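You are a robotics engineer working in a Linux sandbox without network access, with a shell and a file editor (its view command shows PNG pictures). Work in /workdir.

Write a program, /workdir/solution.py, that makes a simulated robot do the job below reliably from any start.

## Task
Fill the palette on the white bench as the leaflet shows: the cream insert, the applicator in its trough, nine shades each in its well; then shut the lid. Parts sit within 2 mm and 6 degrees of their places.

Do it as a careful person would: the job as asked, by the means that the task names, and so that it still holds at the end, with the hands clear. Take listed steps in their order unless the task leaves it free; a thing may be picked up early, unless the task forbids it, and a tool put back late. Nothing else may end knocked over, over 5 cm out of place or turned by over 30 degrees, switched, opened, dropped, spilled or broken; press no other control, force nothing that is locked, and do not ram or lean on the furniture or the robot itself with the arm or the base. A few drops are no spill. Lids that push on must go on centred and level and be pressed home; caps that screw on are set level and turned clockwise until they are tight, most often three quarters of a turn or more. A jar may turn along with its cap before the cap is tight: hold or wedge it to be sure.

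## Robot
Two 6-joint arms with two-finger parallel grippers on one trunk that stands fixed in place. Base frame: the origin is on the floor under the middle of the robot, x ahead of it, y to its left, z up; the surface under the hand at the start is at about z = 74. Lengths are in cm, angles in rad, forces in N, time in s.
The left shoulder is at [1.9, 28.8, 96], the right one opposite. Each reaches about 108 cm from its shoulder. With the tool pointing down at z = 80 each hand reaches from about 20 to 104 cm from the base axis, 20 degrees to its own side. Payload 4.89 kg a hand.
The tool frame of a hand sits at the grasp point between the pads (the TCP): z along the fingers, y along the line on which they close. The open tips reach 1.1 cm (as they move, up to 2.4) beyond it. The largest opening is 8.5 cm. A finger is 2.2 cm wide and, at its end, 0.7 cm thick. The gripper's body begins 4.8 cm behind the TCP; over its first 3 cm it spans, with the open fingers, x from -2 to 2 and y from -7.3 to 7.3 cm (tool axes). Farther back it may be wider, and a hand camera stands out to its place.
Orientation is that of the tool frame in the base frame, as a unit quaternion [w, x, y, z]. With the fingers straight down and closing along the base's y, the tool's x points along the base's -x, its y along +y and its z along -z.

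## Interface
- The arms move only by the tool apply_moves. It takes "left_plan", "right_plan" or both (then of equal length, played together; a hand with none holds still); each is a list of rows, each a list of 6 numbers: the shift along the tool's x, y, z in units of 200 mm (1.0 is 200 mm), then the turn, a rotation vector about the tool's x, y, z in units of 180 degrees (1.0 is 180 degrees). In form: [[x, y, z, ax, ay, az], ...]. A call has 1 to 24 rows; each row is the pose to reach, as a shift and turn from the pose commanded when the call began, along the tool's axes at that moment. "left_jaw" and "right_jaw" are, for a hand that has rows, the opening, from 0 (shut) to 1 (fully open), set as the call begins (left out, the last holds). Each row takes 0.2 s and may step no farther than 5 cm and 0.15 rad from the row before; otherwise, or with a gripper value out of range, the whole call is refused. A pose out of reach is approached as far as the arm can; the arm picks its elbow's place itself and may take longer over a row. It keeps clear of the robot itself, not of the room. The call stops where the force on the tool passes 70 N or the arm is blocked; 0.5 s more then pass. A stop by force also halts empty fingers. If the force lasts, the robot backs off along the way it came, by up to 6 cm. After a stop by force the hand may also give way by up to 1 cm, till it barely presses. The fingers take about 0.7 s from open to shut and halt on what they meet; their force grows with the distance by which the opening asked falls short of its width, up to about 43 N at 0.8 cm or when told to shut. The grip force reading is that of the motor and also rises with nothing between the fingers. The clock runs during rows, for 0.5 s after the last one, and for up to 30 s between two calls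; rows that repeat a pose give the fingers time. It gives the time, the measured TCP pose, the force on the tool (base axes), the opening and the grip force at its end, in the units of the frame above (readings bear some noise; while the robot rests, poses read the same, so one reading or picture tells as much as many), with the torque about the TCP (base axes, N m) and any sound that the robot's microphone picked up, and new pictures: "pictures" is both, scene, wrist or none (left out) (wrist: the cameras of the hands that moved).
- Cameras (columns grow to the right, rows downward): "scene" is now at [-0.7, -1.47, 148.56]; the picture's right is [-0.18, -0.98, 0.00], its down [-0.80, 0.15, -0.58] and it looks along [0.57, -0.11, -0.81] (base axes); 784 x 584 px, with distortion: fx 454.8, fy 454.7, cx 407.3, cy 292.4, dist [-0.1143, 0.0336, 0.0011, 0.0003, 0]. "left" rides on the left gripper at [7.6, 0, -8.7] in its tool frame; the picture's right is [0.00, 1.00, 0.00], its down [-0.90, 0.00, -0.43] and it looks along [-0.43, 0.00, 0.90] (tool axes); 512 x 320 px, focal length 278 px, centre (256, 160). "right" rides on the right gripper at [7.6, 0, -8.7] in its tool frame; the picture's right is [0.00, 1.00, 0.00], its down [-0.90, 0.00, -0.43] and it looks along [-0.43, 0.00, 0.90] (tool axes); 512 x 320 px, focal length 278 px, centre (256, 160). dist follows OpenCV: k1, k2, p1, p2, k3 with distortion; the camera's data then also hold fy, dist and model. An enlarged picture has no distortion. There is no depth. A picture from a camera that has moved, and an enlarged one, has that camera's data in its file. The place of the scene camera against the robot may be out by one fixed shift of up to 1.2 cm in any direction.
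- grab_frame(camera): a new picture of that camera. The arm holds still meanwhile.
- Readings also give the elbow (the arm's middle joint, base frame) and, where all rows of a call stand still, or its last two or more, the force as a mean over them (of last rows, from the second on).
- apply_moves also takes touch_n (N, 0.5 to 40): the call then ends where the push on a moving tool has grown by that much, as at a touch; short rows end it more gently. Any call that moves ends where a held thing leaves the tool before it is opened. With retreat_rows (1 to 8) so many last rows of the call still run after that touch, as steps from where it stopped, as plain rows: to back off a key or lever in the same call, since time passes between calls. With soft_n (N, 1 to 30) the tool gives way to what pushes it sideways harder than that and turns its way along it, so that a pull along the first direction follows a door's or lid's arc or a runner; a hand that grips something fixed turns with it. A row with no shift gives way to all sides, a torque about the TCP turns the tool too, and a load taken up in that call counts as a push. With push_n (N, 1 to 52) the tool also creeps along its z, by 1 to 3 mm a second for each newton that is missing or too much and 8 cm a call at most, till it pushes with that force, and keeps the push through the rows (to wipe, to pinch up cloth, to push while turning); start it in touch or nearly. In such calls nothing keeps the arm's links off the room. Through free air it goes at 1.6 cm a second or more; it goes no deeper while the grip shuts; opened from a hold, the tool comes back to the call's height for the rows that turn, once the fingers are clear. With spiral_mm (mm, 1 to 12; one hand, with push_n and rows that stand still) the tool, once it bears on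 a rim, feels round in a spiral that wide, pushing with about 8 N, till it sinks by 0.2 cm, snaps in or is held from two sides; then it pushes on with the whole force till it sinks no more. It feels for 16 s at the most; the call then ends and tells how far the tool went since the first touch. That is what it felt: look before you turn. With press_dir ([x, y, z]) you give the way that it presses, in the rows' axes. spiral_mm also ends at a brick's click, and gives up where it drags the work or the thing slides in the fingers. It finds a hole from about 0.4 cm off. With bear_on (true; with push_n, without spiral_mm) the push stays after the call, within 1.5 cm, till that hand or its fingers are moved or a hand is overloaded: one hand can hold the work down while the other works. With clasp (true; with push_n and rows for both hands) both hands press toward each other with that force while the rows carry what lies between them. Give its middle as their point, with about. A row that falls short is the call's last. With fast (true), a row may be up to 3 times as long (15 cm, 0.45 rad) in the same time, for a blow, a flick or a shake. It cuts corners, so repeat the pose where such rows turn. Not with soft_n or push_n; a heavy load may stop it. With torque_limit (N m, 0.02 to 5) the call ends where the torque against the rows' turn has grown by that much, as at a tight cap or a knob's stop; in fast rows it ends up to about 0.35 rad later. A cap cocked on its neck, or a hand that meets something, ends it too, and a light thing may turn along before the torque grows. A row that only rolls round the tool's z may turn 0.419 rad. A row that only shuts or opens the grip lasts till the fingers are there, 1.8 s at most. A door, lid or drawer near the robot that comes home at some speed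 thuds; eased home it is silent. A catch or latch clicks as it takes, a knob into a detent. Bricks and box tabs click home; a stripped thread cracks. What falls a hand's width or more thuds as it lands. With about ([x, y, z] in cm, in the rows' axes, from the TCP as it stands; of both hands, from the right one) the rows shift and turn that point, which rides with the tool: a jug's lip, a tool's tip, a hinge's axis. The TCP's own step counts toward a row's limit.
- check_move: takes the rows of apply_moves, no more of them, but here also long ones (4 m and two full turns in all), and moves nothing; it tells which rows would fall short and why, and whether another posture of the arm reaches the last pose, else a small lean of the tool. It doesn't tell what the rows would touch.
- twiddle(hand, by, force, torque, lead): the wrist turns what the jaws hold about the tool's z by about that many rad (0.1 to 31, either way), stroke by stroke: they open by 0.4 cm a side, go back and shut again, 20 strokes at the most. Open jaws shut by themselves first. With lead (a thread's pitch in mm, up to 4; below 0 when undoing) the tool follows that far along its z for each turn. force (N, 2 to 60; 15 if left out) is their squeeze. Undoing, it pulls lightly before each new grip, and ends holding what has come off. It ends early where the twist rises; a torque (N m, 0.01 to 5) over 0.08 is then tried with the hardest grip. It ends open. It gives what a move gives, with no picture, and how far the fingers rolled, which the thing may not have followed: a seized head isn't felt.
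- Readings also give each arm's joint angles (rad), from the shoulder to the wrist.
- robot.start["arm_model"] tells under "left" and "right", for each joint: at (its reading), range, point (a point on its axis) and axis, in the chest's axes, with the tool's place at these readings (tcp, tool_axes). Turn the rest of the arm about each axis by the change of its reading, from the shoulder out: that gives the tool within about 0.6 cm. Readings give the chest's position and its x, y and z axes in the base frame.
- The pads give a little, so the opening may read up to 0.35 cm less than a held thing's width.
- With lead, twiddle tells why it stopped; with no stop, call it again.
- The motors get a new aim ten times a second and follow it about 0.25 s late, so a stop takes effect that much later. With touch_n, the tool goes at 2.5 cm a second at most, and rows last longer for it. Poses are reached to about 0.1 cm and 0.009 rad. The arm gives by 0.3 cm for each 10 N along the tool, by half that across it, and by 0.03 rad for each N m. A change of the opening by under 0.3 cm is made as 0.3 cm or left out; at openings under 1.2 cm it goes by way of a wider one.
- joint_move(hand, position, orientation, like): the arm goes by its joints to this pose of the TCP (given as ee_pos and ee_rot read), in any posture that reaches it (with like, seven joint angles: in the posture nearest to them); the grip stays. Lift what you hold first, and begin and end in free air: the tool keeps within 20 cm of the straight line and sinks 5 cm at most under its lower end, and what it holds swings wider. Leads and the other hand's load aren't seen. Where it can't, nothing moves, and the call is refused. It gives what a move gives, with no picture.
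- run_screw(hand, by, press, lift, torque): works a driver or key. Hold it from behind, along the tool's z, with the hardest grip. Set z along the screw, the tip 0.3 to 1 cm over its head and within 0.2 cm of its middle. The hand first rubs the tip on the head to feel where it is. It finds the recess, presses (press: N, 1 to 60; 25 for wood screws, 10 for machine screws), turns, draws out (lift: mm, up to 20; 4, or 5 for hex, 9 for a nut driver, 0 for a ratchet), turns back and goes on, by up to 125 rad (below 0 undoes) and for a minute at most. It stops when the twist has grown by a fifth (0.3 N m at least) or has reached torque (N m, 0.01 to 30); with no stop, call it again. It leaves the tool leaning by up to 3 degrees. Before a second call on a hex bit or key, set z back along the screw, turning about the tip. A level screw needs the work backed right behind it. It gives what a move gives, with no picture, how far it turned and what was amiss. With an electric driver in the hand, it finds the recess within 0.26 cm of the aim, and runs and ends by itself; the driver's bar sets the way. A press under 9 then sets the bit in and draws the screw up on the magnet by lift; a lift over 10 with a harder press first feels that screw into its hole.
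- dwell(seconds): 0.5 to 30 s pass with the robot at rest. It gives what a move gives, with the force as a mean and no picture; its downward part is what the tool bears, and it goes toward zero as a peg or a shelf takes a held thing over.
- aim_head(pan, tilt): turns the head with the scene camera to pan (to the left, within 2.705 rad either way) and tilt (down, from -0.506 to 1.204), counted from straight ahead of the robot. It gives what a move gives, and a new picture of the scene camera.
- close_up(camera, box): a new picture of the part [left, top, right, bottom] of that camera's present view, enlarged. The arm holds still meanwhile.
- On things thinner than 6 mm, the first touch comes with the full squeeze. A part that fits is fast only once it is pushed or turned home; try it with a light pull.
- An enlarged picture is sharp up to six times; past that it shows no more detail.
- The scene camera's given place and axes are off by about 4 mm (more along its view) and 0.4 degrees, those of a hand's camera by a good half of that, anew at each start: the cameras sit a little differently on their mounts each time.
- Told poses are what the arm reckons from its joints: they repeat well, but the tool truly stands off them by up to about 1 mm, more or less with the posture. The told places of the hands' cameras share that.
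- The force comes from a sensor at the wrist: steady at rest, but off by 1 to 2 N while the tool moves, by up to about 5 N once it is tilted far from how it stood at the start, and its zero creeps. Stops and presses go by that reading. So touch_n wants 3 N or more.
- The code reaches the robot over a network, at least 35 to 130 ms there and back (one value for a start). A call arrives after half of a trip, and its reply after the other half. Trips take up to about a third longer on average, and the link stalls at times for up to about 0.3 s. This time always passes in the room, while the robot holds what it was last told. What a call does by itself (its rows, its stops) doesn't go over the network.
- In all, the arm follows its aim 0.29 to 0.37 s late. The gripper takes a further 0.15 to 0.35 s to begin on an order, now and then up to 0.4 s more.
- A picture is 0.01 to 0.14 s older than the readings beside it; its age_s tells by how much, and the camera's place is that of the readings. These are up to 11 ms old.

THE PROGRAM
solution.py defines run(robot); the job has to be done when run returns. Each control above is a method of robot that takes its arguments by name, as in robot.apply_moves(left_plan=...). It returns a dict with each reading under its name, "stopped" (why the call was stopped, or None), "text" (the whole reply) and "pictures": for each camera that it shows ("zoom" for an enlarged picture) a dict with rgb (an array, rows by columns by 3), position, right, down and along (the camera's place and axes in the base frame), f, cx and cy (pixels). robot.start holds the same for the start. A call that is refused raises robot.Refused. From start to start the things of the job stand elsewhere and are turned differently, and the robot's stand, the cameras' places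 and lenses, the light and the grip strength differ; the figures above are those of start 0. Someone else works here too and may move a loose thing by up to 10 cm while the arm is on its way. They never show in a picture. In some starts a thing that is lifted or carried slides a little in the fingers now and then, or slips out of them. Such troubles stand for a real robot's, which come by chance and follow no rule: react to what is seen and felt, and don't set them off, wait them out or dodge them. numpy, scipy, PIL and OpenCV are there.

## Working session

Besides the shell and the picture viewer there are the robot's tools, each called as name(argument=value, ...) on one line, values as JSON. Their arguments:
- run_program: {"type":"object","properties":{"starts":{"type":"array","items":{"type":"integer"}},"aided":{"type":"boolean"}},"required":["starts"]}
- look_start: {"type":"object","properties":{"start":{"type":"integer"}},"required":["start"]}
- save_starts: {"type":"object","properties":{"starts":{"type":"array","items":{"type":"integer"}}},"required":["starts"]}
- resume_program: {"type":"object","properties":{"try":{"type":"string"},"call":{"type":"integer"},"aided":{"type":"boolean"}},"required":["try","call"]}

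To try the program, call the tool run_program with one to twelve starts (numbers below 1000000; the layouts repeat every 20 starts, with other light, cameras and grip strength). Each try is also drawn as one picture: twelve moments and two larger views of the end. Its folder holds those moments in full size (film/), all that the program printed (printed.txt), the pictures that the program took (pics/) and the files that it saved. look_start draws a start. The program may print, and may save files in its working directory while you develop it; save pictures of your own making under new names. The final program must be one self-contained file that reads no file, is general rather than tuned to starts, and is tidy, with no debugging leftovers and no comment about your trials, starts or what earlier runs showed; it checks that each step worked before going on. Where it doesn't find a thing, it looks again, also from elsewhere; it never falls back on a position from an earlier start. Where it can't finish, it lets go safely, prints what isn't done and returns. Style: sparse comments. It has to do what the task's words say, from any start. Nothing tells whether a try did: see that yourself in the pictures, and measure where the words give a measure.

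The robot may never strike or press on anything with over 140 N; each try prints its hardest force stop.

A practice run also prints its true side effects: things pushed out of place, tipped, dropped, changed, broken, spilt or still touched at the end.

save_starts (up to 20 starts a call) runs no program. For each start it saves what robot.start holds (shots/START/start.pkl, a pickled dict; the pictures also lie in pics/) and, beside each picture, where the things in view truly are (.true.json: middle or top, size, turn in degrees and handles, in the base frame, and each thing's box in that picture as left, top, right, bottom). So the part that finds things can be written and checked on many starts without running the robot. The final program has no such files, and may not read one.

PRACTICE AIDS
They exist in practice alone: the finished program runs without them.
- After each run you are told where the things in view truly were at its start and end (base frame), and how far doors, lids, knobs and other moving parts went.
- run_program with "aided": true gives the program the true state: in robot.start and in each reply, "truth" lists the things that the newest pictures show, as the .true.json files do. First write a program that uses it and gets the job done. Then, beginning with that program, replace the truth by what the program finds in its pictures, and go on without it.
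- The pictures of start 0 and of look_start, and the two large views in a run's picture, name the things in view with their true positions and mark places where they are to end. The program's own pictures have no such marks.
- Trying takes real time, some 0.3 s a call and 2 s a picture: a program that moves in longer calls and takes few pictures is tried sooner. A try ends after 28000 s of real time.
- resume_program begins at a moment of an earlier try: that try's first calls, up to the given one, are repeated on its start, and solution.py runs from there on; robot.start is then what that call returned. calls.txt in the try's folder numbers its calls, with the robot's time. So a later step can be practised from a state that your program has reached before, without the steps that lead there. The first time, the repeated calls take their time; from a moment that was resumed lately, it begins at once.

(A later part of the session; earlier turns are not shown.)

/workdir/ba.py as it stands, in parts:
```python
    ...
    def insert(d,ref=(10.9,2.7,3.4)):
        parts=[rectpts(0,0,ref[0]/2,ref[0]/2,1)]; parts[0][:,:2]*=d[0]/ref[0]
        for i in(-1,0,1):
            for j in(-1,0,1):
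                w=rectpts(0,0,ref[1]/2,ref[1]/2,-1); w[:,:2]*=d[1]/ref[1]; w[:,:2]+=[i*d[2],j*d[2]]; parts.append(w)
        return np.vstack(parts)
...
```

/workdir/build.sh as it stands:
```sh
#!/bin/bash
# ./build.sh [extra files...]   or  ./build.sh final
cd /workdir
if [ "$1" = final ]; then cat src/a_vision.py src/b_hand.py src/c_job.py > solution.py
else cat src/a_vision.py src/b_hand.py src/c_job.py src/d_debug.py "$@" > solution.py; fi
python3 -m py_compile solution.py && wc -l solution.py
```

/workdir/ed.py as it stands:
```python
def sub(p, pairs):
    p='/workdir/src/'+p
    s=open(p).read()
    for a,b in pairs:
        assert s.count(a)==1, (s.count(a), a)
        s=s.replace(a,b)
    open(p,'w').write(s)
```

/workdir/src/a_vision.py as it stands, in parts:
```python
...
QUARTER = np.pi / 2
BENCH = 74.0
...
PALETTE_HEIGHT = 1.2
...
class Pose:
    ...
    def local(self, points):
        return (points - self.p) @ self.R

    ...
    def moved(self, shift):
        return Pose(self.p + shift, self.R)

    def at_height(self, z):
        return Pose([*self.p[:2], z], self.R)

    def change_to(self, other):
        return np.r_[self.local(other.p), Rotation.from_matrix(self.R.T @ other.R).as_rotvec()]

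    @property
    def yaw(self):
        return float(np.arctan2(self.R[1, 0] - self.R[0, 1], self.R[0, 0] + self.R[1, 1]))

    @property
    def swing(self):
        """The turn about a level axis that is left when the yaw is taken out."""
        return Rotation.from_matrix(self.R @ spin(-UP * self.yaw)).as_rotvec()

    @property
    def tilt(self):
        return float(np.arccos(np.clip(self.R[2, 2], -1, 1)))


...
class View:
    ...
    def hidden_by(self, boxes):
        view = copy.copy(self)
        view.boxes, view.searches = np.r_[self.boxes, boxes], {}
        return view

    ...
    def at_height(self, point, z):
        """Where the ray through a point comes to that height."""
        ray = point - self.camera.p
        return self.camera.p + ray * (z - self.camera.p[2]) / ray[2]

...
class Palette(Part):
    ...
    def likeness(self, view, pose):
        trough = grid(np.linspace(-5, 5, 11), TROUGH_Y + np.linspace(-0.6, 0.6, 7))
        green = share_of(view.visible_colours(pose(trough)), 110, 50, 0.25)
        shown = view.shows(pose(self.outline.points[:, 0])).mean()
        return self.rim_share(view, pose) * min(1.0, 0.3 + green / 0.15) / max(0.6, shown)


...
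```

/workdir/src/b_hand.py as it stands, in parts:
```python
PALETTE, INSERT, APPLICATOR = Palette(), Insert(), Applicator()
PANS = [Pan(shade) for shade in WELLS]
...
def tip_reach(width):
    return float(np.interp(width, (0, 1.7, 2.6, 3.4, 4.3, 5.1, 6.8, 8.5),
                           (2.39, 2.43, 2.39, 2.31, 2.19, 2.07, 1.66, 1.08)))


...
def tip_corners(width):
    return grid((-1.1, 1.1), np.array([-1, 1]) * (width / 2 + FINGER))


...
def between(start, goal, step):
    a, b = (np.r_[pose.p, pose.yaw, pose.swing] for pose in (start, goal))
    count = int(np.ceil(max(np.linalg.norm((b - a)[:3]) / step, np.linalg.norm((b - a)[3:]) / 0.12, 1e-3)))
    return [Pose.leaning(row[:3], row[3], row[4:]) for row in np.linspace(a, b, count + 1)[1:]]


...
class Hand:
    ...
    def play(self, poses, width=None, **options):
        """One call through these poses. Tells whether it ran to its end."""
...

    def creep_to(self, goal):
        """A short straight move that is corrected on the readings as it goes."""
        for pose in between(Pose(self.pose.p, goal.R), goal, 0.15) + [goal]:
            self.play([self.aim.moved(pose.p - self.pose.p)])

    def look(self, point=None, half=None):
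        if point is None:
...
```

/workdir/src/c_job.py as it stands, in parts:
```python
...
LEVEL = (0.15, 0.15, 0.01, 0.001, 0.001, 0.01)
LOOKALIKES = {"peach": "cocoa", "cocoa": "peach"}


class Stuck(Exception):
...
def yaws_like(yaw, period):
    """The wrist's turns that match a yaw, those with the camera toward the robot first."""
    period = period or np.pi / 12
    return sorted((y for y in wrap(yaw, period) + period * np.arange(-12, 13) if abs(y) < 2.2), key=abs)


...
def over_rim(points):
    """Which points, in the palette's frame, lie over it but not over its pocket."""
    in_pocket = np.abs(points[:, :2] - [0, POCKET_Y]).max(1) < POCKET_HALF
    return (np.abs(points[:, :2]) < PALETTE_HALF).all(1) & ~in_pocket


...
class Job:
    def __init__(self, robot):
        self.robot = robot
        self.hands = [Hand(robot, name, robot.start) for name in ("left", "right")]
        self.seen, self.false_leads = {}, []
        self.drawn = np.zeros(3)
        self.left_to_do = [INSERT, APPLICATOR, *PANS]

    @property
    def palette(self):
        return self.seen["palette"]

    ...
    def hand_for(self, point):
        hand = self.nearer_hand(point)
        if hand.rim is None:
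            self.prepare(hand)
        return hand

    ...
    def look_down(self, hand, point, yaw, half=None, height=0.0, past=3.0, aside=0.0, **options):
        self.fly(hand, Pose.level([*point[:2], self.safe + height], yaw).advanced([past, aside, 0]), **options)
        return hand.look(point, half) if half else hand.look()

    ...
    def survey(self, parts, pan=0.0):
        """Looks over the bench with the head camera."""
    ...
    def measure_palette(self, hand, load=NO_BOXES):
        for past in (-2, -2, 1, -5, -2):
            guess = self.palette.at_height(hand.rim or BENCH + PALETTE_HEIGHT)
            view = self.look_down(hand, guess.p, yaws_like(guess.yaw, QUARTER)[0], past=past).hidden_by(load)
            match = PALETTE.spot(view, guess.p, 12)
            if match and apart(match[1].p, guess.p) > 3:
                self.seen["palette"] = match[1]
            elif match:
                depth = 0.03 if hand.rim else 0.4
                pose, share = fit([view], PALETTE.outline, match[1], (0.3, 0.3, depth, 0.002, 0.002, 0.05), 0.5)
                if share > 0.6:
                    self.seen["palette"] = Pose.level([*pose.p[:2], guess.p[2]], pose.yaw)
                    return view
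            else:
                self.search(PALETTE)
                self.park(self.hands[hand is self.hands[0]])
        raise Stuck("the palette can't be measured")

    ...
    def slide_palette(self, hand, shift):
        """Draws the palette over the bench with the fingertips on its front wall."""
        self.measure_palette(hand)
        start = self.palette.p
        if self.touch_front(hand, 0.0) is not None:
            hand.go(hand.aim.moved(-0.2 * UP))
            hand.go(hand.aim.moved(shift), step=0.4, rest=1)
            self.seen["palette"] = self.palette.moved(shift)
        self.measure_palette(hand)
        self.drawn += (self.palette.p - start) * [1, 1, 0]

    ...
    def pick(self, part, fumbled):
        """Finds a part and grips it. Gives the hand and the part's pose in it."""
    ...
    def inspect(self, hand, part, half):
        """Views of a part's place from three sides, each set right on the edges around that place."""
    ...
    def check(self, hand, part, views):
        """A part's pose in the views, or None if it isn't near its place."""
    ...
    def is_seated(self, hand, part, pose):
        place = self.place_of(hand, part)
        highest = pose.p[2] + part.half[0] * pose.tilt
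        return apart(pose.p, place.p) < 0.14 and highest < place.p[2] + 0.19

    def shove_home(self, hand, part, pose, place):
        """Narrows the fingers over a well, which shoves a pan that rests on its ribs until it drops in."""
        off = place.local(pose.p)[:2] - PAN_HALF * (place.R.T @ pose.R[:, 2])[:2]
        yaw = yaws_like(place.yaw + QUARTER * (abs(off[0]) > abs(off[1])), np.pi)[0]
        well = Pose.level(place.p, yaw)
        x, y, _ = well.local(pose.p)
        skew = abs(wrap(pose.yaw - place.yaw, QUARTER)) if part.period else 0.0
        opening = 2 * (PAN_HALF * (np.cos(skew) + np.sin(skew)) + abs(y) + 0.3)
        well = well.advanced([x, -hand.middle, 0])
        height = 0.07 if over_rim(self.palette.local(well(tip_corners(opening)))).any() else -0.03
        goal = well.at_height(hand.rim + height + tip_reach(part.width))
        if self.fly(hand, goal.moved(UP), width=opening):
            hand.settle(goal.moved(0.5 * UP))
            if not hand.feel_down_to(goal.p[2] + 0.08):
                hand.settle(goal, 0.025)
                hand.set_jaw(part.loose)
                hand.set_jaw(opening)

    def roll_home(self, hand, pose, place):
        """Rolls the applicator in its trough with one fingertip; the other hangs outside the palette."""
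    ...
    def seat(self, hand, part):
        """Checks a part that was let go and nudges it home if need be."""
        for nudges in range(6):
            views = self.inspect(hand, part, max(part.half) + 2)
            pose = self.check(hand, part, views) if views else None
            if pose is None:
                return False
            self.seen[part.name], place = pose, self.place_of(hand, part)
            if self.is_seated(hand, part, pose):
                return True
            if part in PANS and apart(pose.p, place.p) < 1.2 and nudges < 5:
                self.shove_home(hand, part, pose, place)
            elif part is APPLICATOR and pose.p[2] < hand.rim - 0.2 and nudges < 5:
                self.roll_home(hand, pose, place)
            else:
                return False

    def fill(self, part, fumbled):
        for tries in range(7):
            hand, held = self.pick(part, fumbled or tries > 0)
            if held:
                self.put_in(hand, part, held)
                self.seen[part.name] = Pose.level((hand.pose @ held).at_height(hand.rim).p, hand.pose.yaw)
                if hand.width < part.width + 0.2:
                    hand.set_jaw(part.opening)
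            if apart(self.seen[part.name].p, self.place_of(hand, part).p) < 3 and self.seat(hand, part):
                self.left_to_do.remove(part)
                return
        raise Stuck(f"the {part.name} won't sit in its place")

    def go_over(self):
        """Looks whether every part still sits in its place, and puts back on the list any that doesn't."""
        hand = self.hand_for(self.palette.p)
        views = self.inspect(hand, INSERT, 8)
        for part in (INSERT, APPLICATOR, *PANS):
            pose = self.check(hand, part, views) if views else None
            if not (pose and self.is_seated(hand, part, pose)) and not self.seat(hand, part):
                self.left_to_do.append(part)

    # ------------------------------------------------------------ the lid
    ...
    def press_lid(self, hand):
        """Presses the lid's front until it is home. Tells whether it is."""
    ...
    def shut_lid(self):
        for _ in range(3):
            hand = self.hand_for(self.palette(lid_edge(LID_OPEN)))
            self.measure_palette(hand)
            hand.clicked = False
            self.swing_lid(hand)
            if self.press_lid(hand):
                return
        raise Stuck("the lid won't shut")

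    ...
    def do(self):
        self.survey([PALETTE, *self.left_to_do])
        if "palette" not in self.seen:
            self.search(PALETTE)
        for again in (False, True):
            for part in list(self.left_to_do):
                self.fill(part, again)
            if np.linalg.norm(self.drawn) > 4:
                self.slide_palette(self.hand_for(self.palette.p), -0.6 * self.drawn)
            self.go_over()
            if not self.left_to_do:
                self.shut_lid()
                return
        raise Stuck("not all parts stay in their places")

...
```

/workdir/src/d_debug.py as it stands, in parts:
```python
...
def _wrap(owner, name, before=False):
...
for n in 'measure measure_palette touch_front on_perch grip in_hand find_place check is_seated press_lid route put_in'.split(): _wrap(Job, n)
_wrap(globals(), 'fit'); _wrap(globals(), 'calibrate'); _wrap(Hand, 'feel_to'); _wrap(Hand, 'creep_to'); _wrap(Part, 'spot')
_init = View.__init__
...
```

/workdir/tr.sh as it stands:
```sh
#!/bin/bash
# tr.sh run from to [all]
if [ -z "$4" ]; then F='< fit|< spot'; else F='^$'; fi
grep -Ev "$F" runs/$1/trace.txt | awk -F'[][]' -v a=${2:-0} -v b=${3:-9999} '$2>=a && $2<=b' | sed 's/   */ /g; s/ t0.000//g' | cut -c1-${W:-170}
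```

View /workdir/start0/pics/000_scene.png

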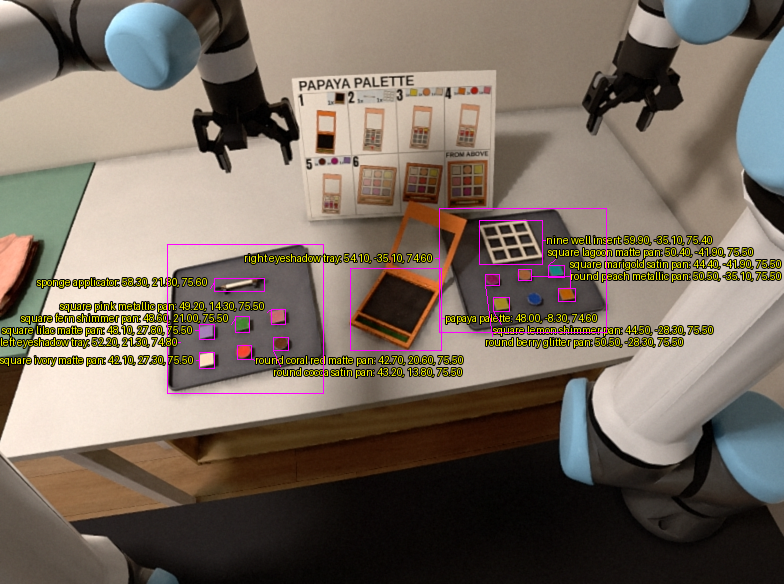

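```bash
cd /workdir && cat > /tmp/e.py <<'EOF'
import sys; sys.path.insert(0,'/workdir')
from ed import sub
sub('b_hand.py',[('''    def creep_to(self, goal):
        """A short straight move that is corrected on the readings as it goes."""
        for pose in between(Pose(self.pose.p, goal.R), goal, 0.15) + [goal]:
            self.play([self.aim.moved(pose.p - self.pose.p)])

''','')])
sub('d_debug.py',[(" _wrap(Hand, 'creep_to');","")])
sub('a_vision.py',[("min(1.0, 0.3 + green / 0.15)","min(1.0, 0.58 + green / 0.25)")])
sub('c_job.py',[
("LOOKALIKES = {\"peach\": \"cocoa\", \"cocoa\": \"peach\"}\n","LOOKALIKES = {\"peach\": \"cocoa\", \"cocoa\": \"peach\"}\nPARTS = [INSERT, APPLICATOR, *PANS]\n"),
("        self.left_to_do = [INSERT, APPLICATOR, *PANS]\n","        self.placed, self.shaken = set(), False\n"),
('''    @property
    def safe(self):''','''    @property
    def left_to_do(self):
        return [part for part in PARTS if part not in self.placed]

    @property
    def safe(self):'''),
('''        for past in (-2, -2, 1, -5, -2):
            guess = self.palette.at_height(hand.rim or BENCH + PALETTE_HEIGHT)
            view = self.look_down(hand, guess.p, yaws_like(guess.yaw, QUARTER)[0], past=past).hidden_by(load)
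''','''        for side, past in ((0, -2), (0, -2), (1, -2), (0, 1), (1, -5), (0, -2)):
            guess = self.palette.at_height(hand.rim or BENCH + PALETTE_HEIGHT)
            view = self.look_down(hand, guess.p, yaws_like(guess.yaw, QUARTER)[side], past=past).hidden_by(load)
'''),
('''        start = self.palette.p
        if self.touch_front''','''        start, self.shaken = self.palette.p, True
        if self.touch_front'''),
('''    def shove_home(self, hand, part, pose, place):''','''    def shove_home(self, hand, part, pose, place, lower):'''),
('''        height = 0.07 if over_rim(self.palette.local(well(tip_corners(opening)))).any() else -0.03
        goal = well.at_height(hand.rim + height + tip_reach(part.width))
''','''        height = 0.02 if over_rim(self.palette.local(well(tip_corners(opening)))).any() else -0.05
        goal = well.at_height(hand.rim + height - lower + tip_reach(part.width))
'''),
('''                self.shove_home(hand, part, pose, place)
            elif part is APPLICATOR and pose.p[2] < hand.rim - 0.2 and nudges < 5:
                self.roll_home(hand, pose, place)
            else:
                return False
''','''                self.shove_home(hand, part, pose, place, 0.02 * nudges)
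            elif part is APPLICATOR and pose.p[2] < hand.rim - 0.2 and nudges < 5:
                self.roll_home(hand, pose, place)
            else:
                return False
            self.shaken = True
'''),
('''            hand, held = self.pick(part, fumbled or tries > 0)
''','''            self.shaken |= fumbled or tries > 0
            hand, held = self.pick(part, fumbled or tries > 0)
'''),
('''                self.left_to_do.remove(part)
''','''                self.placed.add(part)
'''),
('''        """Looks whether every part still sits in its place, and puts back on the list any that doesn't."""
        hand = self.hand_for(self.palette.p)
        views = self.inspect(hand, INSERT, 8)
        for part in (INSERT, APPLICATOR, *PANS):
            pose = self.check(hand, part, views) if views else None
            if not (pose and self.is_seated(hand, part, pose)) and not self.seat(hand, part):
                self.left_to_do.append(part)
''','''        """Looks whether the parts put in so far still sit in their places; any that doesn't is to be done again."""
        hand, self.shaken = self.hand_for(self.palette.p), False
        views = self.inspect(hand, INSERT, 8)
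        for part in [part for part in PARTS if part in self.placed]:
            pose = self.check(hand, part, views) if views else None
            if not (pose and self.is_seated(hand, part, pose)) and not self.seat(hand, part):
                self.placed.remove(part)
'''),
('''            if self.press_lid(hand):
                return
''','''            if self.press_lid(hand) or self.press_lid(hand):
                return
'''),
('''        self.survey([PALETTE, *self.left_to_do])
''','''        self.survey([PALETTE, *PARTS])
'''),
('''        for again in (False, True):
            for part in list(self.left_to_do):
                self.fill(part, again)
            if np.linalg.norm(self.drawn) > 4:
                self.slide_palette(self.hand_for(self.palette.p), -0.6 * self.drawn)
            self.go_over()
            if not self.left_to_do:
                self.shut_lid()
                return
''','''        handled = set()
        for _ in range(4 * len(PARTS)):
            if self.shaken and self.placed:
                self.go_over()
            elif self.left_to_do:
                part = self.left_to_do[0]
                self.fill(part, part in handled)
                handled.add(part)
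                self.shaken |= not self.left_to_do
            elif np.linalg.norm(self.drawn) > 4:
                self.slide_palette(self.hand_for(self.palette.p), -0.6 * self.drawn)
            else:
                return self.shut_lid()
'''),
])
EOF
python3 /tmp/e.py && ./build.sh && cat pl.py | head -30
```

```text
1480 solution.py
from ov import *
from ov import _c
import re, os
def lik(view, pose, floor):
    trough = grid(np.linspace(-5, 5, 11), TROUGH_Y + np.linspace(-0.6, 0.6, 7))
    green = share_of(view.visible_colours(pose(trough)), 110, 50, 0.25)
    shown = view.shows(pose(PALETTE.outline.points[:, 0])).mean()
    return PALETTE.rim_share(view, pose) * min(1.0, floor + green / 0.15) / max(0.6, shown)
rows=[]
for d in sorted(glob.glob('runs/021*')+glob.glob('runs/016*')+glob.glob('runs/027*')):
    seen=set()
    for l in open(d+'/trace.txt'):
        if m:=re.search(r'< spot +palette V(\d+) \[ *(\S+) +(\S+) +(\S+) *\] (12|27)',l):
            if len(seen)>9: break
            seen.add(m[1]); v=getview(d[5:],int(m[1])); c=np.array([float(m[k]) for k in (2,3,4)])
            PALETTE.spot(v,c,int(m[5])); cands=next(iter(v.searches.values()))
            r=sorted([(s*lik(v,p,1.0),s*lik(v,p,0.3),p) for s,p in cands],key=lambda t:-t[0])
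            if not r: continue
            other=next((x for x in r if apart(x[2].p,r[0][2].p)>2 or abs(wrap(x[2].yaw-r[0][2].yaw))>0.3),(0,0,None))
            rows.append('%s/%s r%s %.2f(%.2f) next %.2f(%.2f)'%(d[5:].replace('_start','_'),m[1],m[5],r[0][0],r[0][1],other[0],other[1]))
    _c.clear()
rows=[r for r in rows if float(r.split()[2][:4])>0.25]
print(len(rows)); print('\n'.join(r for r in rows if float(r.split()[2][:4])<0.75 or float(r.split()[4][:4])>0.45))
```

```bash
cd /workdir && cat > /tmp/e.py <<'EOF'
import sys; sys.path.insert(0,'/workdir')
from ed import sub
sub('c_job.py',[
('''                self.slide_palette(self.hand_for(self.palette.p), -0.6 * self.drawn)
            else:''','''                self.slide_palette(self.hand_for(self.palette.p), -0.6 * self.drawn)
                self.drawn = np.zeros(3)
            else:'''),
])
EOF
python3 /tmp/e.py && ./build.sh
```

```text
1481 solution.py
```

run_program(starts=[11,12,14,18,19,4,5,6], aided=true)

```text
start 11: the program ran to its end; ended at 745 s after 351 calls; force stops 0; side effects: none; picture: runs/029_start11/film.png
truly, at the start (base frame, cm): papaya palette middle [67.8, -15.3, 74.6], turned 143.0 degrees; nine well insert middle [67.4, -42.2, 75.4], turned -91.0 degrees; square ivory matte pan middle [53.5, 26.1, 75.5], turned -98.0 degrees; round peach metallic pan middle [58.0, -42.0, 75.5], turned -91.0 degrees; square lemon shimmer pan middle [52.2, -35.0, 75.5], turned -91.0 degrees; square pink metallic pan middle [57.6, 11.8, 75.5], turned -98.0 degrees; round coral red matte pan middle [52.6, 19.4, 75.5], turned -98.0 degrees; square marigold satin pan middle [51.9, -48.6, 75.5], turned -91.0 degrees; square lilac matte pan middle [59.4, 25.3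, 75.5], turned -98.0 degrees; round berry glitter pan middle [58.2, -35.2, 75.5], turned -91.0 degrees; round cocoa satin pan middle [51.7, 12.6, 75.5], turned -98.0 degrees; sponge applicator middle [68.1, 17.3, 75.6], turned 172.0 degrees; round cobalt metallic pan middle [52.0, -41.8, 75.5], turned -91.0 degrees; papaya palette lid middle [60.0, -25.6, 79.7], turned to 140.0 degrees (shut 0.0, open 140.0); square fern shimmer pan middle [58.5, 18.6, 75.5], turned -98.0 degrees; square lagoon matte pan middle [57.9, -48.7, 75.5], turned -91.0 degrees
truly, at the end (base frame, cm): papaya palette middle [67.8, -15.3, 74.6], turned 143.0 degrees; nine well insert middle [67.2, -16.1, 74.9], turned 143.0 degrees; square ivory matte pan middle [53.5, 26.1, 75.5], turned -98.0 degrees; round peach metallic pan middle [58.0, -42.0, 75.5], turned -91.0 degrees; square lemon shimmer pan middle [52.2, -35.0, 75.5], turned -91.0 degrees; square pink metallic pan middle [57.6, 11.8, 75.5], turned -98.0 degrees; round coral red matte pan middle [52.6, 19.4, 75.5], turned -98.0 degrees; square marigold satin pan middle [51.9, -48.6, 75.5], turned -91.0 degrees; square lilac matte pan middle [59.5, 25.3, 75.5], turned -98.0 degrees; round berry glitter pan middle [58.2, -35.2, 75.5], turned -91.0 degrees; round cocoa satin pan middle [51.7, 12.6, 75.5], turned -98.0 degrees; sponge applicator middle [71.4, -10.8, 74.7], turned 53.0 degrees; round cobalt metallic pan middle [52.0, -41.8, 75.5], turned -91.0 degrees; square lagoon matte pan middle [57.9, -48.7, 75.5], turned -91.0 degrees; papaya palette lid middle [60.0, -25.6, 79.7], turned to 140.0 degrees (shut 0.0, open 140.0); right eyeshadow tray middle [61.6, -42.0, 74.6], turned -91.0 degrees
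truly, parts that move: papaya palette lid turns from 0 (shut) to 140 (open) degrees: 140 at the start, 140 to 140 on the way, 140 at the end
Stopped: the applicator can't be picked up. Not done: applicator, ivory, peach, lemon, pink, coral, marigold, lilac, berry, cocoa, lid.

start 12: the program ran to its end; ended at 876 s after 509 calls; force stops 0; side effects: none; picture: runs/029_start12/film.png
truly, at the start (base frame, cm): papaya palette middle [46.1, -6.2, 74.6], turned 85.0 degrees; nine well insert middle [51.8, -38.7, 75.4], turned -90.0 degrees; square ivory matte pan middle [33.8, 24.1, 75.5], turned -74.0 degrees; round peach metallic pan middle [42.4, -38.6, 75.5], turned -90.0 degrees; square lemon shimmer pan middle [36.4, -31.8, 75.5], turned -90.0 degrees; square pink metallic pan middle [43.3, 12.7, 75.5], turned -74.0 degrees; round coral red matte pan middle [35.7, 17.6, 75.5], turned -74.0 degrees; square marigold satin pan middle [36.4, -45.4, 75.5], turned -90.0 degrees; square lilac matte pan middle [39.5, 25.8, 75.5], turned -74.0 degrees; round berry glitter pan middle [42.4, -31.8, 75.5], turned -90.0 degrees; round cocoa satin pan middle [37.5, 11.0, 75.5], turned -74.0 degrees; sponge applicator middle [50.7, 21.9, 75.6], turned -164.0 degrees; square lagoon matte pan middle [42.4, -45.4, 75.5], turned -90.0 degrees; right eyeshadow tray middle [46.0, -38.6, 74.6], turned -90.0 degrees; round cobalt metallic pan middle [36.4, -38.6, 75.5], turned -90.0 degrees; leaflet middle [78.3, -1.7, 87.3], turned -87.0 degrees
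truly, at the end (base frame, cm): papaya palette middle [46.1, -6.2, 74.6], turned 86.0 degrees; nine well insert middle [45.1, -6.0, 74.9], turned 176.0 degrees; square ivory matte pan middle [41.4, -9.2, 74.9], turned -95.0 degrees; round peach metallic pan middle [41.7, -5.9, 74.9], turned -95.0 degrees; square lemon shimmer pan middle [41.9, -2.5, 74.9], turned -93.0 degrees; square pink metallic pan middle [44.9, -9.5, 74.9], turned -95.0 degrees; round coral red matte pan middle [45.0, -6.0, 74.9], turned -77.0 degrees; square marigold satin pan middle [45.3, -2.7, 74.9], turned -94.0 degrees; square lilac matte pan middle [48.2, -9.7, 74.9], turned -94.0 degrees; round berry glitter pan middle [48.4, -6.4, 74.9], turned -95.0 degrees; round cocoa satin pan middle [48.8, -2.9, 74.9], turned -76.0 degrees; sponge applicator middle [51.8, -6.7, 74.7], turned -5.0 degrees; square lagoon matte pan middle [42.4, -45.4, 75.5], turned -90.0 degrees; right eyeshadow tray middle [46.0, -38.6, 74.6], turned -90.0 degrees; round cobalt metallic pan middle [36.4, -38.6, 75.5], turned -90.0 degrees
truly, parts that move: papaya palette lid turns from 0 (shut) to 140 (open) degrees: 140 at the start, -0 to 140 on the way, -0 at the end

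start 14: the program ran to its end; ended at 880 s after 504 calls; force stops 0; side effects: none; picture: runs/029_start14/film.png
truly, at the start (base frame, cm): papaya palette middle [38.5, -11.6, 74.6], turned -160.0 degrees; nine well insert middle [51.6, -39.6, 75.4], turned -93.0 degrees; square ivory matte pan middle [39.0, 24.7, 75.5], turned -91.0 degrees; round peach metallic pan middle [42.2, -39.2, 75.5], turned -93.0 degrees; square lemon shimmer pan middle [36.5, -32.1, 75.5], turned -93.0 degrees; square pink metallic pan middle [44.8, 11.0, 75.5], turned -91.0 degrees; round coral red matte pan middle [38.9, 17.9, 75.5], turned -91.0 degrees; square marigold satin pan middle [35.9, -45.7, 75.5], turned -93.0 degrees; square lilac matte pan middle [45.0, 24.6, 75.5], turned -91.0 degrees; round berry glitter pan middle [42.5, -32.4, 75.5], turned -93.0 degrees; round cocoa satin pan middle [38.8, 11.1, 75.5], turned -91.0 degrees; sponge applicator middle [54.6, 17.6, 75.6], turned 179.0 degrees; leaflet middle [76.7, -17.0, 87.3], turned -83.0 degrees; papaya palette lid middle [42.9, -23.8, 79.7], turned to 140.0 degrees (shut 0.0, open 140.0); left eyeshadow tray middle [48.5, 17.7, 74.8], turned -91.0 degrees; square fern shimmer pan middle [44.9, 17.8, 75.5], turned -91.0 degrees
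truly, at the end (base frame, cm): papaya palette middle [46.3, -8.8, 74.6], turned -178.0 degrees; nine well insert middle [46.3, -9.9, 74.9], turned -178.0 degrees; square ivory matte pan middle [49.8, -13.1, 74.9], turned -88.0 degrees; round peach metallic pan middle [46.4, -13.2, 74.9], turned -90.0 degrees; square lemon shimmer pan middle [43.0, -13.4, 74.9], turned -88.0 degrees; square pink metallic pan middle [49.7, -9.8, 74.9], turned -89.0 degrees; round coral red matte pan middle [46.3, -9.9, 74.9], turned -88.0 degrees; square marigold satin pan middle [42.8, -10.0, 74.9], turned -88.0 degrees; square lilac matte pan middle [49.5, -6.4, 74.9], turned -87.0 degrees; round berry glitter pan middle [46.2, -6.4, 74.9], turned -149.0 degrees; round cocoa satin pan middle [42.7, -6.6, 74.9], turned -88.0 degrees; sponge applicator middle [46.0, -3.1, 74.7], turned 92.0 degrees; square lagoon matte pan middle [41.9, -46.0, 75.5], turned -93.0 degrees; right eyeshadow tray middle [45.8, -39.4, 74.6], turned -93.0 degrees; round cobalt metallic pan middle [36.2, -38.9, 75.5], turned -93.0 degrees
truly, parts that move: papaya palette lid turns from 0 (shut) to 140 (open) degrees: 140 at the start, -0 to 140 on the way, -0 at the end

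start 18: the program ran to its end; ended at 934 s after 521 calls; force stops 0; side effects: none; picture: runs/029_start18/film.png
truly, at the start (base frame, cm): papaya palette middle [63.8, -13.1, 74.6], turned -46.0 degrees; nine well insert middle [65.7, -42.2, 75.4], turned -83.0 degrees; square ivory matte pan middle [50.3, 20.6, 75.5], turned -77.0 degrees; round peach metallic pan middle [56.4, -43.3, 75.5], turned -83.0 degrees; square lemon shimmer pan middle [49.6, -37.2, 75.5], turned -83.0 degrees; square pink metallic pan middle [59.1, 8.7, 75.5], turned -77.0 degrees; round coral red matte pan middle [51.8, 14.0, 75.5], turned -77.0 degrees; square marigold satin pan middle [51.2, -50.7, 75.5], turned -83.0 degrees; square lilac matte pan middle [56.1, 22.0, 75.5], turned -77.0 degrees; round berry glitter pan middle [55.6, -36.5, 75.5], turned -83.0 degrees; round cocoa satin pan middle [53.3, 7.4, 75.5], turned -77.0 degrees; sponge applicator middle [67.1, 17.5, 75.6], turned -167.0 degrees; round cobalt metallic pan middle [50.4, -44.0, 75.5], turned -83.0 degrees; papaya palette lid middle [73.2, -4.2, 79.7], turned to 140.0 degrees (shut 0.0, open 140.0); square fern shimmer pan middle [57.6, 15.3, 75.5], turned -77.0 degrees; left eyeshadow tray middle [61.1, 16.1, 74.8], turned -77.0 degrees
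truly, at the end (base frame, cm): papaya palette middle [63.8, -13.2, 74.6], turned -46.0 degrees; nine well insert middle [64.5, -12.5, 74.9], turned 44.0 degrees; square ivory matte pan middle [64.6, -7.7, 74.9], turned -45.0 degrees; round peach metallic pan middle [67.0, -10.1, 74.9], turned -40.0 degrees; square lemon shimmer pan middle [69.4, -12.5, 74.9], turned -47.0 degrees; square pink metallic pan middle [62.1, -10.0, 74.9], turned -46.0 degrees; round coral red matte pan middle [64.5, -12.6, 74.9], turned -30.0 degrees; square marigold satin pan middle [66.9, -14.9, 74.9], turned -46.0 degrees; square lilac matte pan middle [59.7, -12.4, 74.9], turned -46.0 degrees; round berry glitter pan middle [62.1, -14.9, 74.9], turned -40.0 degrees; round cocoa satin pan middle [64.4, -17.2, 74.9], turned -32.0 degrees; sponge applicator middle [59.6, -17.1, 74.7], turned -137.0 degrees; round cobalt metallic pan middle [50.4, -44.0, 75.5], turned -83.0 degrees; square lagoon matte pan middle [57.1, -50.1, 75.5], turned -83.0 degrees; right eyeshadow tray middle [59.9, -42.9, 74.6], turned -83.0 degrees
truly, parts that move: papaya palette lid turns from 0 (shut) to 140 (open) degrees: 140 at the start, -0 to 140 on the way, -0 at the end

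start 19: the program ran to its end; ended at 941 s after 538 calls; force stops 0; side effects: none; picture: runs/029_start19/film.png
truly, at the start (base frame, cm): papaya palette middle [48.6, -9.8, 74.6], turned 8.0 degrees; nine well insert middle [55.0, -36.6, 75.4], turned -88.0 degrees; square ivory matte pan middle [39.0, 30.3, 75.5], turned -81.0 degrees; round peach metallic pan middle [45.6, -36.9, 75.5], turned -88.0 degrees; square lemon shimmer pan middle [39.4, -30.3, 75.5], turned -88.0 degrees; square pink metallic pan middle [47.1, 17.8, 75.5], turned -81.0 degrees; round coral red matte pan middle [40.0, 23.6, 75.5], turned -81.0 degrees; square marigold satin pan middle [39.8, -43.9, 75.5], turned -88.0 degrees; square lilac matte pan middle [44.9, 31.2, 75.5], turned -81.0 degrees; round berry glitter pan middle [45.4, -30.1, 75.5], turned -88.0 degrees; round cocoa satin pan middle [41.1, 16.9, 75.5], turned -81.0 degrees; sponge applicator middle [55.5, 26.1, 75.6], turned -171.0 degrees; papaya palette lid middle [46.7, 3.0, 79.7], turned to 140.0 degrees (shut 0.0, open 140.0); right eyeshadow tray middle [49.2, -36.8, 74.6], turned -88.0 degrees; square lagoon matte pan middle [45.8, -43.7, 75.5], turned -88.0 degrees; round cobalt metallic pan middle [39.6, -37.1, 75.5], turned -88.0 degrees
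truly, at the end (base frame, cm): papaya palette middle [48.6, -9.9, 74.6], turned 8.0 degrees; nine well insert middle [48.5, -8.8, 74.9], turned 8.0 degrees; square ivory matte pan middle [44.6, -5.8, 74.9], turned -82.0 degrees; round peach metallic pan middle [48.0, -5.3, 74.9], turned -81.0 degrees; square lemon shimmer pan middle [51.3, -4.9, 74.9], turned -82.0 degrees; square pink metallic pan middle [45.2, -9.2, 74.9], turned -82.0 degrees; round coral red matte pan middle [48.5, -8.8, 74.9], turned -72.0 degrees; square marigold satin pan middle [51.8, -8.2, 74.9], turned -82.0 degrees; square lilac matte pan middle [45.6, -12.5, 74.9], turned -82.0 degrees; round berry glitter pan middle [48.9, -12.2, 74.9], turned -82.0 degrees; round cocoa satin pan middle [52.3, -11.7, 74.9], turned -82.0 degrees; sponge applicator middle [49.4, -15.5, 74.7], turned -82.0 degrees; square lagoon matte pan middle [45.8, -43.7, 75.5], turned -88.0 degrees; right eyeshadow tray middle [49.2, -36.8, 74.6], turned -88.0 degrees; round cobalt metallic pan middle [39.6, -37.1, 75.5], turned -88.0 degrees; square fern shimmer pan middle [46.0, 24.5, 75.5], turned -81.0 degrees
truly, parts that move: papaya palette lid turns from 0 (shut) to 140 (open) degrees: 140 at the start, -0 to 140 on the way, -0 at the end

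start 4: the program ran to its end; ended at 780 s after 440 calls; force stops 0; side effects: none; picture: runs/029_start4/film.png
truly, at the start (base frame, cm): papaya palette middle [47.7, -8.7, 74.6], turned -90.0 degrees; nine well insert middle [62.4, -33.0, 75.4], turned -81.0 degrees; square ivory matte pan middle [43.3, 24.1, 75.5], turned -79.0 degrees; round peach metallic pan middle [53.1, -34.5, 75.5], turned -81.0 degrees; square lemon shimmer pan middle [46.1, -28.8, 75.5], turned -81.0 degrees; square pink metallic pan middle [51.8, 12.0, 75.5], turned -79.0 degrees; round coral red matte pan middle [44.6, 17.5, 75.5], turned -79.0 degrees; square marigold satin pan middle [48.3, -42.2, 75.5], turned -81.0 degrees; square lilac matte pan middle [49.2, 25.3, 75.5], turned -79.0 degrees; round berry glitter pan middle [52.0, -27.8, 75.5], turned -81.0 degrees; round cocoa satin pan middle [45.9, 10.8, 75.5], turned -79.0 degrees; sponge applicator middle [60.0, 20.5, 75.6], turned -169.0 degrees; square fern shimmer pan middle [50.5, 18.6, 75.5], turned -79.0 degrees; left eyeshadow tray middle [54.0, 19.3, 74.8], turned -79.0 degrees; papaya palette lid middle [60.6, -8.8, 79.7], turned to 140.0 degrees (shut 0.0, open 140.0); square lagoon matte pan middle [54.3, -41.2, 75.5], turned -81.0 degrees
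truly, at the end (base frame, cm): papaya palette middle [47.6, -8.7, 74.6], turned -91.0 degrees; nine well insert middle [48.7, -8.7, 74.9], turned 0.0 degrees; square ivory matte pan middle [52.1, -5.4, 74.9], turned -89.0 degrees; round peach metallic pan middle [52.0, -8.7, 74.9], turned -81.0 degrees; square lemon shimmer pan middle [52.0, -12.2, 74.9], turned -91.0 degrees; square pink metallic pan middle [48.6, -5.4, 74.9], turned -91.0 degrees; round coral red matte pan middle [48.7, -8.8, 74.9], turned -79.0 degrees; square marigold satin pan middle [48.7, -12.2, 74.9], turned -90.0 degrees; square lilac matte pan middle [45.3, -5.4, 74.9], turned -90.0 degrees; round berry glitter pan middle [45.2, -8.7, 74.9], turned -83.0 degrees; round cocoa satin pan middle [45.2, -12.1, 74.9], turned -78.0 degrees; sponge applicator middle [41.9, -8.7, 74.7], turned -1.0 degrees; square lagoon matte pan middle [54.3, -41.2, 75.5], turned -81.0 degrees; round cobalt metallic pan middle [47.2, -35.5, 75.5], turned -81.0 degrees; right eyeshadow tray middle [56.7, -33.9, 74.6], turned -81.0 degrees
truly, parts that move: papaya palette lid turns from 0 (shut) to 140 (open) degrees: 140 at the start, -0 to 140 on the way, -0 at the end

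start 5: the program ran to its end; ended at 926 s after 527 calls; force stops 0; side effects: none; picture: runs/029_start5/film.png
truly, at the start (base frame, cm): papaya palette middle [65.7, -13.0, 74.6], turned 71.0 degrees; nine well insert middle [66.3, -40.0, 75.4], turned -99.0 degrees; square ivory matte pan middle [50.5, 22.4, 75.5], turned -95.0 degrees; round peach metallic pan middle [57.0, -38.6, 75.5], turned -99.0 degrees; square lemon shimmer pan middle [52.1, -31.0, 75.5], turned -99.0 degrees; square pink metallic pan middle [55.3, 8.3, 75.5], turned -95.0 degrees; round coral red matte pan middle [49.9, 15.6, 75.5], turned -95.0 degrees; square marigold satin pan middle [50.0, -44.4, 75.5], turned -99.0 degrees; square lilac matte pan middle [56.4, 21.9, 75.5], turned -95.0 degrees; round berry glitter pan middle [58.0, -31.9, 75.5], turned -99.0 degrees; round cocoa satin pan middle [49.4, 8.8, 75.5], turned -95.0 degrees; sponge applicator middle [65.5, 14.3, 75.6], turned 175.0 degrees; papaya palette lid middle [53.4, -8.8, 79.7], turned to 140.0 degrees (shut 0.0, open 140.0); square fern shimmer pan middle [55.9, 15.1, 75.5], turned -95.0 degrees; left eyeshadow tray middle [59.5, 14.8, 74.8], turned -95.0 degrees; square lagoon matte pan middle [56.0, -45.3, 75.5], turned -99.0 degrees
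truly, at the end (base frame, cm): papaya palette middle [65.7, -12.9, 74.6], turned 71.0 degrees; nine well insert middle [64.8, -12.6, 74.9], turned 162.0 degrees; square ivory matte pan middle [60.6, -14.7, 74.9], turned -108.0 degrees; round peach metallic pan middle [61.5, -11.4, 74.9], turned -116.0 degrees; square lemon shimmer pan middle [62.7, -8.3, 74.9], turned -109.0 degrees; square pink metallic pan middle [63.6, -15.8, 74.9], turned -108.0 degrees; round coral red matte pan middle [64.9, -12.6, 74.9], turned -109.0 degrees; square marigold satin pan middle [65.8, -9.4, 74.9], turned -108.0 degrees; square lilac matte pan middle [66.9, -16.9, 74.9], turned -108.0 degrees; round berry glitter pan middle [67.9, -13.6, 74.9], turned -108.0 degrees; round cocoa satin pan middle [69.1, -10.4, 74.9], turned -112.0 degrees; sponge applicator middle [71.1, -14.8, 74.7], turned 162.0 degrees; square lagoon matte pan middle [56.0, -45.3, 75.5], turned -99.0 degrees; round cobalt metallic pan middle [51.0, -37.7, 75.5], turned -99.0 degrees; right eyeshadow tray middle [60.5, -39.1, 74.6], turned -99.0 degrees
truly, parts that move: papaya palette lid turns from 0 (shut) to 140 (open) degrees: 140 at the start, -0 to 140 on the way, -0 at the end

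start 6: the program ran to its end; ended at 1007 s after 578 calls; force stops 0; side effects: none; picture: runs/029_start6/film.png
truly, at the start (base frame, cm): papaya palette middle [50.5, -3.1, 74.6], turned -86.0 degrees; nine well insert middle [54.7, -32.6, 75.4], turned -85.0 degrees; square ivory matte pan middle [39.5, 29.1, 75.5], turned -89.0 degrees; round peach metallic pan middle [45.4, -33.4, 75.5], turned -85.0 degrees; square lemon shimmer pan middle [38.8, -27.1, 75.5], turned -85.0 degrees; square pink metallic pan middle [45.7, 15.7, 75.5], turned -89.0 degrees; round coral red matte pan middle [39.6, 22.3, 75.5], turned -89.0 degrees; square marigold satin pan middle [40.0, -40.7, 75.5], turned -85.0 degrees; square lilac matte pan middle [45.5, 29.3, 75.5], turned -89.0 degrees; round berry glitter pan middle [44.8, -26.6, 75.5], turned -85.0 degrees; round cocoa satin pan middle [39.7, 15.5, 75.5], turned -89.0 degrees; sponge applicator middle [55.3, 22.6, 75.6], turned -179.0 degrees; papaya palette lid middle [63.4, -2.2, 79.7], turned to 140.0 degrees (shut 0.0, open 140.0); left eyeshadow tray middle [49.2, 22.5, 74.8], turned -89.0 degrees; right eyeshadow tray middle [49.0, -33.1, 74.6], turned -85.0 degrees; square lagoon matte pan middle [46.0, -40.1, 75.5], turned -85.0 degrees
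truly, at the end (base frame, cm): papaya palette middle [48.5, -1.1, 74.6], turned -32.0 degrees; nine well insert middle [49.0, -0.2, 74.9], turned -122.0 degrees; square ivory matte pan middle [47.9, 4.5, 74.9], turned -122.0 degrees; round peach metallic pan middle [50.9, 2.7, 74.9], turned -118.0 degrees; square lemon shimmer pan middle [53.7, 1.0, 74.9], turned -121.0 degrees; square pink metallic pan middle [46.1, 1.6, 74.9], turned -122.0 degrees; round coral red matte pan middle [49.0, -0.1, 74.9], turned -121.0 degrees; square marigold satin pan middle [51.9, -1.9, 74.9], turned -121.0 degrees; square lilac matte pan middle [44.3, -1.2, 74.9], turned -121.0 degrees; round berry glitter pan middle [47.2, -3.0, 74.9], turned -119.0 degrees; round cocoa satin pan middle [50.1, -4.8, 74.9], turned -122.0 degrees; sponge applicator middle [45.4, -6.0, 74.7], turned -122.0 degrees; square lagoon matte pan middle [46.2, -40.1, 75.5], turned -85.0 degrees; right eyeshadow tray middle [49.2, -33.0, 74.6], turned -85.0 degrees; round cobalt metallic pan middle [39.7, -33.8, 75.5], turned -85.0 degrees
truly, parts that move: papaya palette lid turns from 0 (shut) to 140 (open) degrees: 140 at the start, -0 to 140 on the way, -0 at the end
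```

```bash
cd /workdir; python3 sm.py 029
```

```text
029_start4 l inse:g+ appl:g+ ivor:g+ peac:g+ lemo:g+ pink:g+ cora:g+ mari:g+ lila:g+ berr:g+ coco:gff+ OVER:+++++-+++-+++ LID:{heard: click@426}+
      END inse 0.05 appl 0.07 ivor 0.06 peac 0.06 lemo 0.06 pink 0.12 cora 0.10 mari 0.12 lila 0.12 berr 0.05 coco 0.03 pal [47.6, -8.7] -91.0
029_start5 l inse:g+ appl:g+ ivor:gff+ peac:g+ lemo:g+ pink:g+ cora:g+ mari:g+ lila:g+ berr:g+ coco:g+ OVER:++++-+-++-+-+++ LID:{heard: click@512}+
      END inse 0.10 appl 0.09 ivor 0.20 peac 0.09 lemo 0.15 pink 0.03 cora 0.20 mari 0.06 lila 0.06 berr 0.05 coco 0.10 pal [65.7, -12.9] 71.0
029_start6 l inse:g[LOST@38]gf-g+ OVER:+ appl:g+ ivor:gff+ peac:g+ lemo:g+ pink:g+ cora:g+ mari:g+ lila:g+ berr:g+ coco:g+ OVER:++++-+-++-+-+++ LID:{heard: click@564}+
      END inse 0.06 appl 0.06 ivor 0.08 peac 0.05 lemo 0.13 pink 0.07 cora 0.12 mari 0.12 lila 0.12 berr 0.11 coco 0.10 pal [48.5, -1.1] -32.0
029_start11 l inse:g+ appl:g-R-R-R-R-R-G!G!G!G!G!G!G!G!G!G!G!G!
      END inse 0.05 appl 0.17 ivor 49.14 z+0.6 peac 24.22 z+0.6 lemo 20.86 z+0.6 pink 32.40 z+0.6 cora 38.41 z+0.6 mari 36.72 z+0.6 lila 42.62 z+0.6 berr 24.40 z+0.6 coco 28.18 z+0.6 pal [67.8, -15.3] 143.0
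029_start12 l inse:g+ appl:g+ ivor:g+ peac:g+ lemo:g+ pink:g+ cora:g+ mari:g+ lila:g+ berr:g+ coco:g+ OVER:++++-++-+-++++ LID:{heard: click@495}+
      END inse 0.14 appl 0.11 ivor 0.08 peac 0.04 lemo 0.00 pink 0.09 cora 0.14 mari 0.04 lila 0.06 berr 0.06 coco 0.14 pal [46.1, -6.2] 86.0
029_start14 ll{left hand out of reach, approached as @13}{left hand out of reach, approached as @17} inse:tg+ appl:g+ ivor:g+ peac:g+ lemo:g+ pink:g+ cora:g+ mari:g+ lila:g+ berr:Sg+ coco:g+ OVER:++++-+++-+-+++ LID:{heard: click@490}+
      END inse 0.06 appl 0.11 ivor 0.06 peac 0.07 lemo 0.07 pink 0.08 cora 0.06 mari 0.14 lila 0.13 berr 0.05 coco 0.12 pal [46.3, -8.8] -178.0
029_start18 l inse:g+ appl:g+ ivor:g-P-P+ OVER:+++ peac:g+ lemo:g+ pink:g+ cora:g+ mari:g+ lila:g+ berr:g+ coco:g+ OVER:++++-+++-+-+++ LID:{heard: click@507}+
      END inse 0.06 appl 0.11 ivor 0.05 peac 0.01 lemo 0.07 pink 0.10 cora 0.14 mari 0.02 lila 0.05 berr 0.07 coco 0.11 pal [63.8, -13.2] -46.0
029_start19 l inse:g+ appl:g+ ivor:g+ peac:g+ lemo:g+ pink:g+ cora:g+ mari:g-P-P+ OVER:+++-++-+++ lila:g+ berr:g+ coco:g+ OVER:+++-++-++++++ LID:{heard: click@524}+
      END inse 0.08 appl 0.09 ivor 0.17 peac 0.19 lemo 0.13 pink 0.17 cora 0.08 mari 0.19 lila 0.20 berr 0.04 coco 0.05 pal [48.6, -9.9] 8.0
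```

```bash
cd /workdir && W=200 ./tr.sh 029_start11 85 175 | head -70
```

```text
[85] < measure_palette left -> V27
[88] < feel_to left <71.37 -10.79 76.69 y52.5 t0.001> 0.10 -> True
[88] < touch_front left 0.00 -> 75.16
[98] < calibrate ((V28 <68.15 -15.09 75.16 y144.0>) (V29 <67.87 -15.09 75.16 y144.0>) (V30 <67.87 -15.37 75.16 y144.0>) (V31 <67.87 -15.37 75.16 y144.0>)) <67.87 -15.37 75.16 y142.5> -> ([-0.032 -0.34
[98] < prepare -> None
[98] > locate left applicator 1.47 False
[101] < locate -> (V32)
[104] < measure applicator (V32 V33) (<68.00 17.31 75.52 y81.9 t0.001>) -> (<68.03 17.25 75.68 y81.9 t0.012> 1.00)
[104] < on_perch left applicator V33 <68.03 17.25 75.68 y81.9 t0.012> -> <68.08 17.29 75.58 y81.9>
[106] < feel_to left <68.08 17.29 77.44 y81.9> -> False
[107] jaw 0.30 -> 0.68 40.30 lift 0.00 <68.07 17.31 77.43 y82.0 t0.006>
[107] < grip left applicator <68.08 17.29 75.58 y81.9> <68.08 17.29 77.44 y81.9> 0.27 -> <-0.02 0.00 -1.85 y0.0 t0.006>
[108] < route left <71.26 -10.68 78.96 y-37.5> arr -> (<71.26 -10.68 78.96 y-37.5>)
[110] < in_hand left V34 applicator <-0.02 0.00 -1.85 y0.0 t0.006> -> <-0.11 -0.06 -1.85 y-0.9 t0.009>
[110] TRUE held applicator [ 0.017 0.023 -1.85 ] tilt 90 est <-0.11 -0.06 -1.85 y-0.9 t0.009>
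[111] < find_place left V35 applicator -> <71.20 -10.71 74.65 y142.4 t0.001>
[115] < feel_to left <71.31 -10.76 77.66 y-36.7 t0.002> 0.15 -> False
[122] settle 7 [-0.07 -0.035 -0.015 0.001 0.009 -0. ]
[123] < in_hand left V37 applicator <-0.11 -0.06 -1.85 y-0.9 t0.009> -> <-0.15 -0.04 -1.85 y-0.6 t0.009>
[123] TRUE held applicator [ 0.019 -0.046 -1.88 ] tilt 91 est <-0.15 -0.04 -1.85 y-0.6 t0.009>
[124] < find_place left V38 applicator -> <71.22 -10.69 74.66 y142.4>
[125] jaw 1.30 -> 1.28 0.10 lift 0.00 <71.40 -10.74 77.68 y-36.7 t0.009>
[125] < put_in left applicator <-0.02 0.00 -1.85 y0.0 t0.006> -> None
[133] < find_place left V39 applicator -> <71.18 -10.69 74.66 y142.5>
[133] < find_place left V40 applicator -> <71.20 -10.66 74.65 y142.5>
[133] < find_place left V41 applicator -> <71.24 -10.67 74.66 y142.4>
[133] < measure applicator (V39 V40 V41) (<71.21 -10.67 74.66 y142.4>) (0.20 0.20 0.30 0.10 0.10 0.05) 0.20 0.01 -> (<71.33 -10.67 74.82 y143.1 t0.010> 0.87)
[133] < check left applicator (V39 V40 V41) -> <71.37 -10.66 74.70 y143.0>
[133] < is_seated left applicator <71.37 -10.66 74.70 y143.0> -> False
[133] > roll_home left <71.37 -10.66 74.70 y143.0> <71.21 -10.67 74.66 y142.4>
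[136] < feel_to left <72.63 -9.02 77.07 y-37.5 t0.002> 0.06 -> True
[137] < roll_home -> None
[145] < find_place left V42 applicator -> <71.21 -10.67 74.66 y142.5>
[145] < find_place left V43 applicator -> <71.23 -10.68 74.65 y142.4>
[145] < find_place left V44 applicator -> <71.21 -10.68 74.66 y142.4>
[145] < measure applicator (V42 V43 V44) (<71.22 -10.67 74.66 y142.4>) (0.20 0.20 0.30 0.10 0.10 0.05) 0.20 0.01 -> (<71.34 -10.67 74.83 y143.1 t0.011> 0.90)
[145] < check left applicator (V42 V43 V44) -> <71.38 -10.66 74.70 y143.0>
[145] < is_seated left applicator <71.38 -10.66 74.70 y143.0> -> False
[145] > roll_home left <71.38 -10.66 74.70 y143.0> <71.22 -10.67 74.66 y142.4>
[148] < feel_to left <72.63 -9.03 77.07 y-37.4 t0.001> 0.06 -> True
[149] < roll_home -> None
[157] < find_place left V45 applicator -> <71.22 -10.68 74.66 y142.5>
[157] < find_place left V46 applicator -> <71.21 -10.68 74.65 y142.4>
[157] < find_place left V47 applicator -> <71.23 -10.64 74.66 y142.4>
[157] < measure applicator (V45 V46 V47) (<71.22 -10.67 74.66 y142.4>) (0.20 0.20 0.30 0.10 0.10 0.05) 0.20 0.01 -> (<71.34 -10.66 74.83 y143.1 t0.012> 0.92)
[157] < check left applicator (V45 V46 V47) -> <71.39 -10.65 74.70 y143.0>
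[157] < is_seated left applicator <71.39 -10.65 74.70 y143.0> -> False
[157] > roll_home left <71.39 -10.65 74.70 y143.0> <71.22 -10.67 74.66 y142.4>
[160] < feel_to left <72.65 -9.03 77.07 y-37.6> 0.06 -> True
[161] < roll_home -> None
[169] < find_place left V48 applicator -> <71.20 -10.67 74.66 y142.5>
[169] < find_place left V49 applicator -> <71.21 -10.70 74.65 y142.4>
[169] < find_place left V50 applicator -> <71.21 -10.66 74.65 y142.4>
[169] < measure applicator (V48 V49 V50) (<71.21 -10.68 74.66 y142.4>) (0.20 0.20 0.30 0.10 0.10 0.05) 0.20 0.01 -> (<71.32 -10.67 74.83 y143.1 t0.013> 0.89)
[169] < check left applicator (V48 V49 V50) -> <71.36 -10.66 74.70 y143.0>
[169] < is_seated left applicator <71.36 -10.66 74.70 y143.0> -> False
[169] > roll_home left <71.36 -10.66 74.70 y143.0> <71.21 -10.68 74.66 y142.4>
[172] < feel_to left <72.63 -9.02 77.07 y-37.6 t0.001> 0.06 -> True
[173] < roll_home -> None
```

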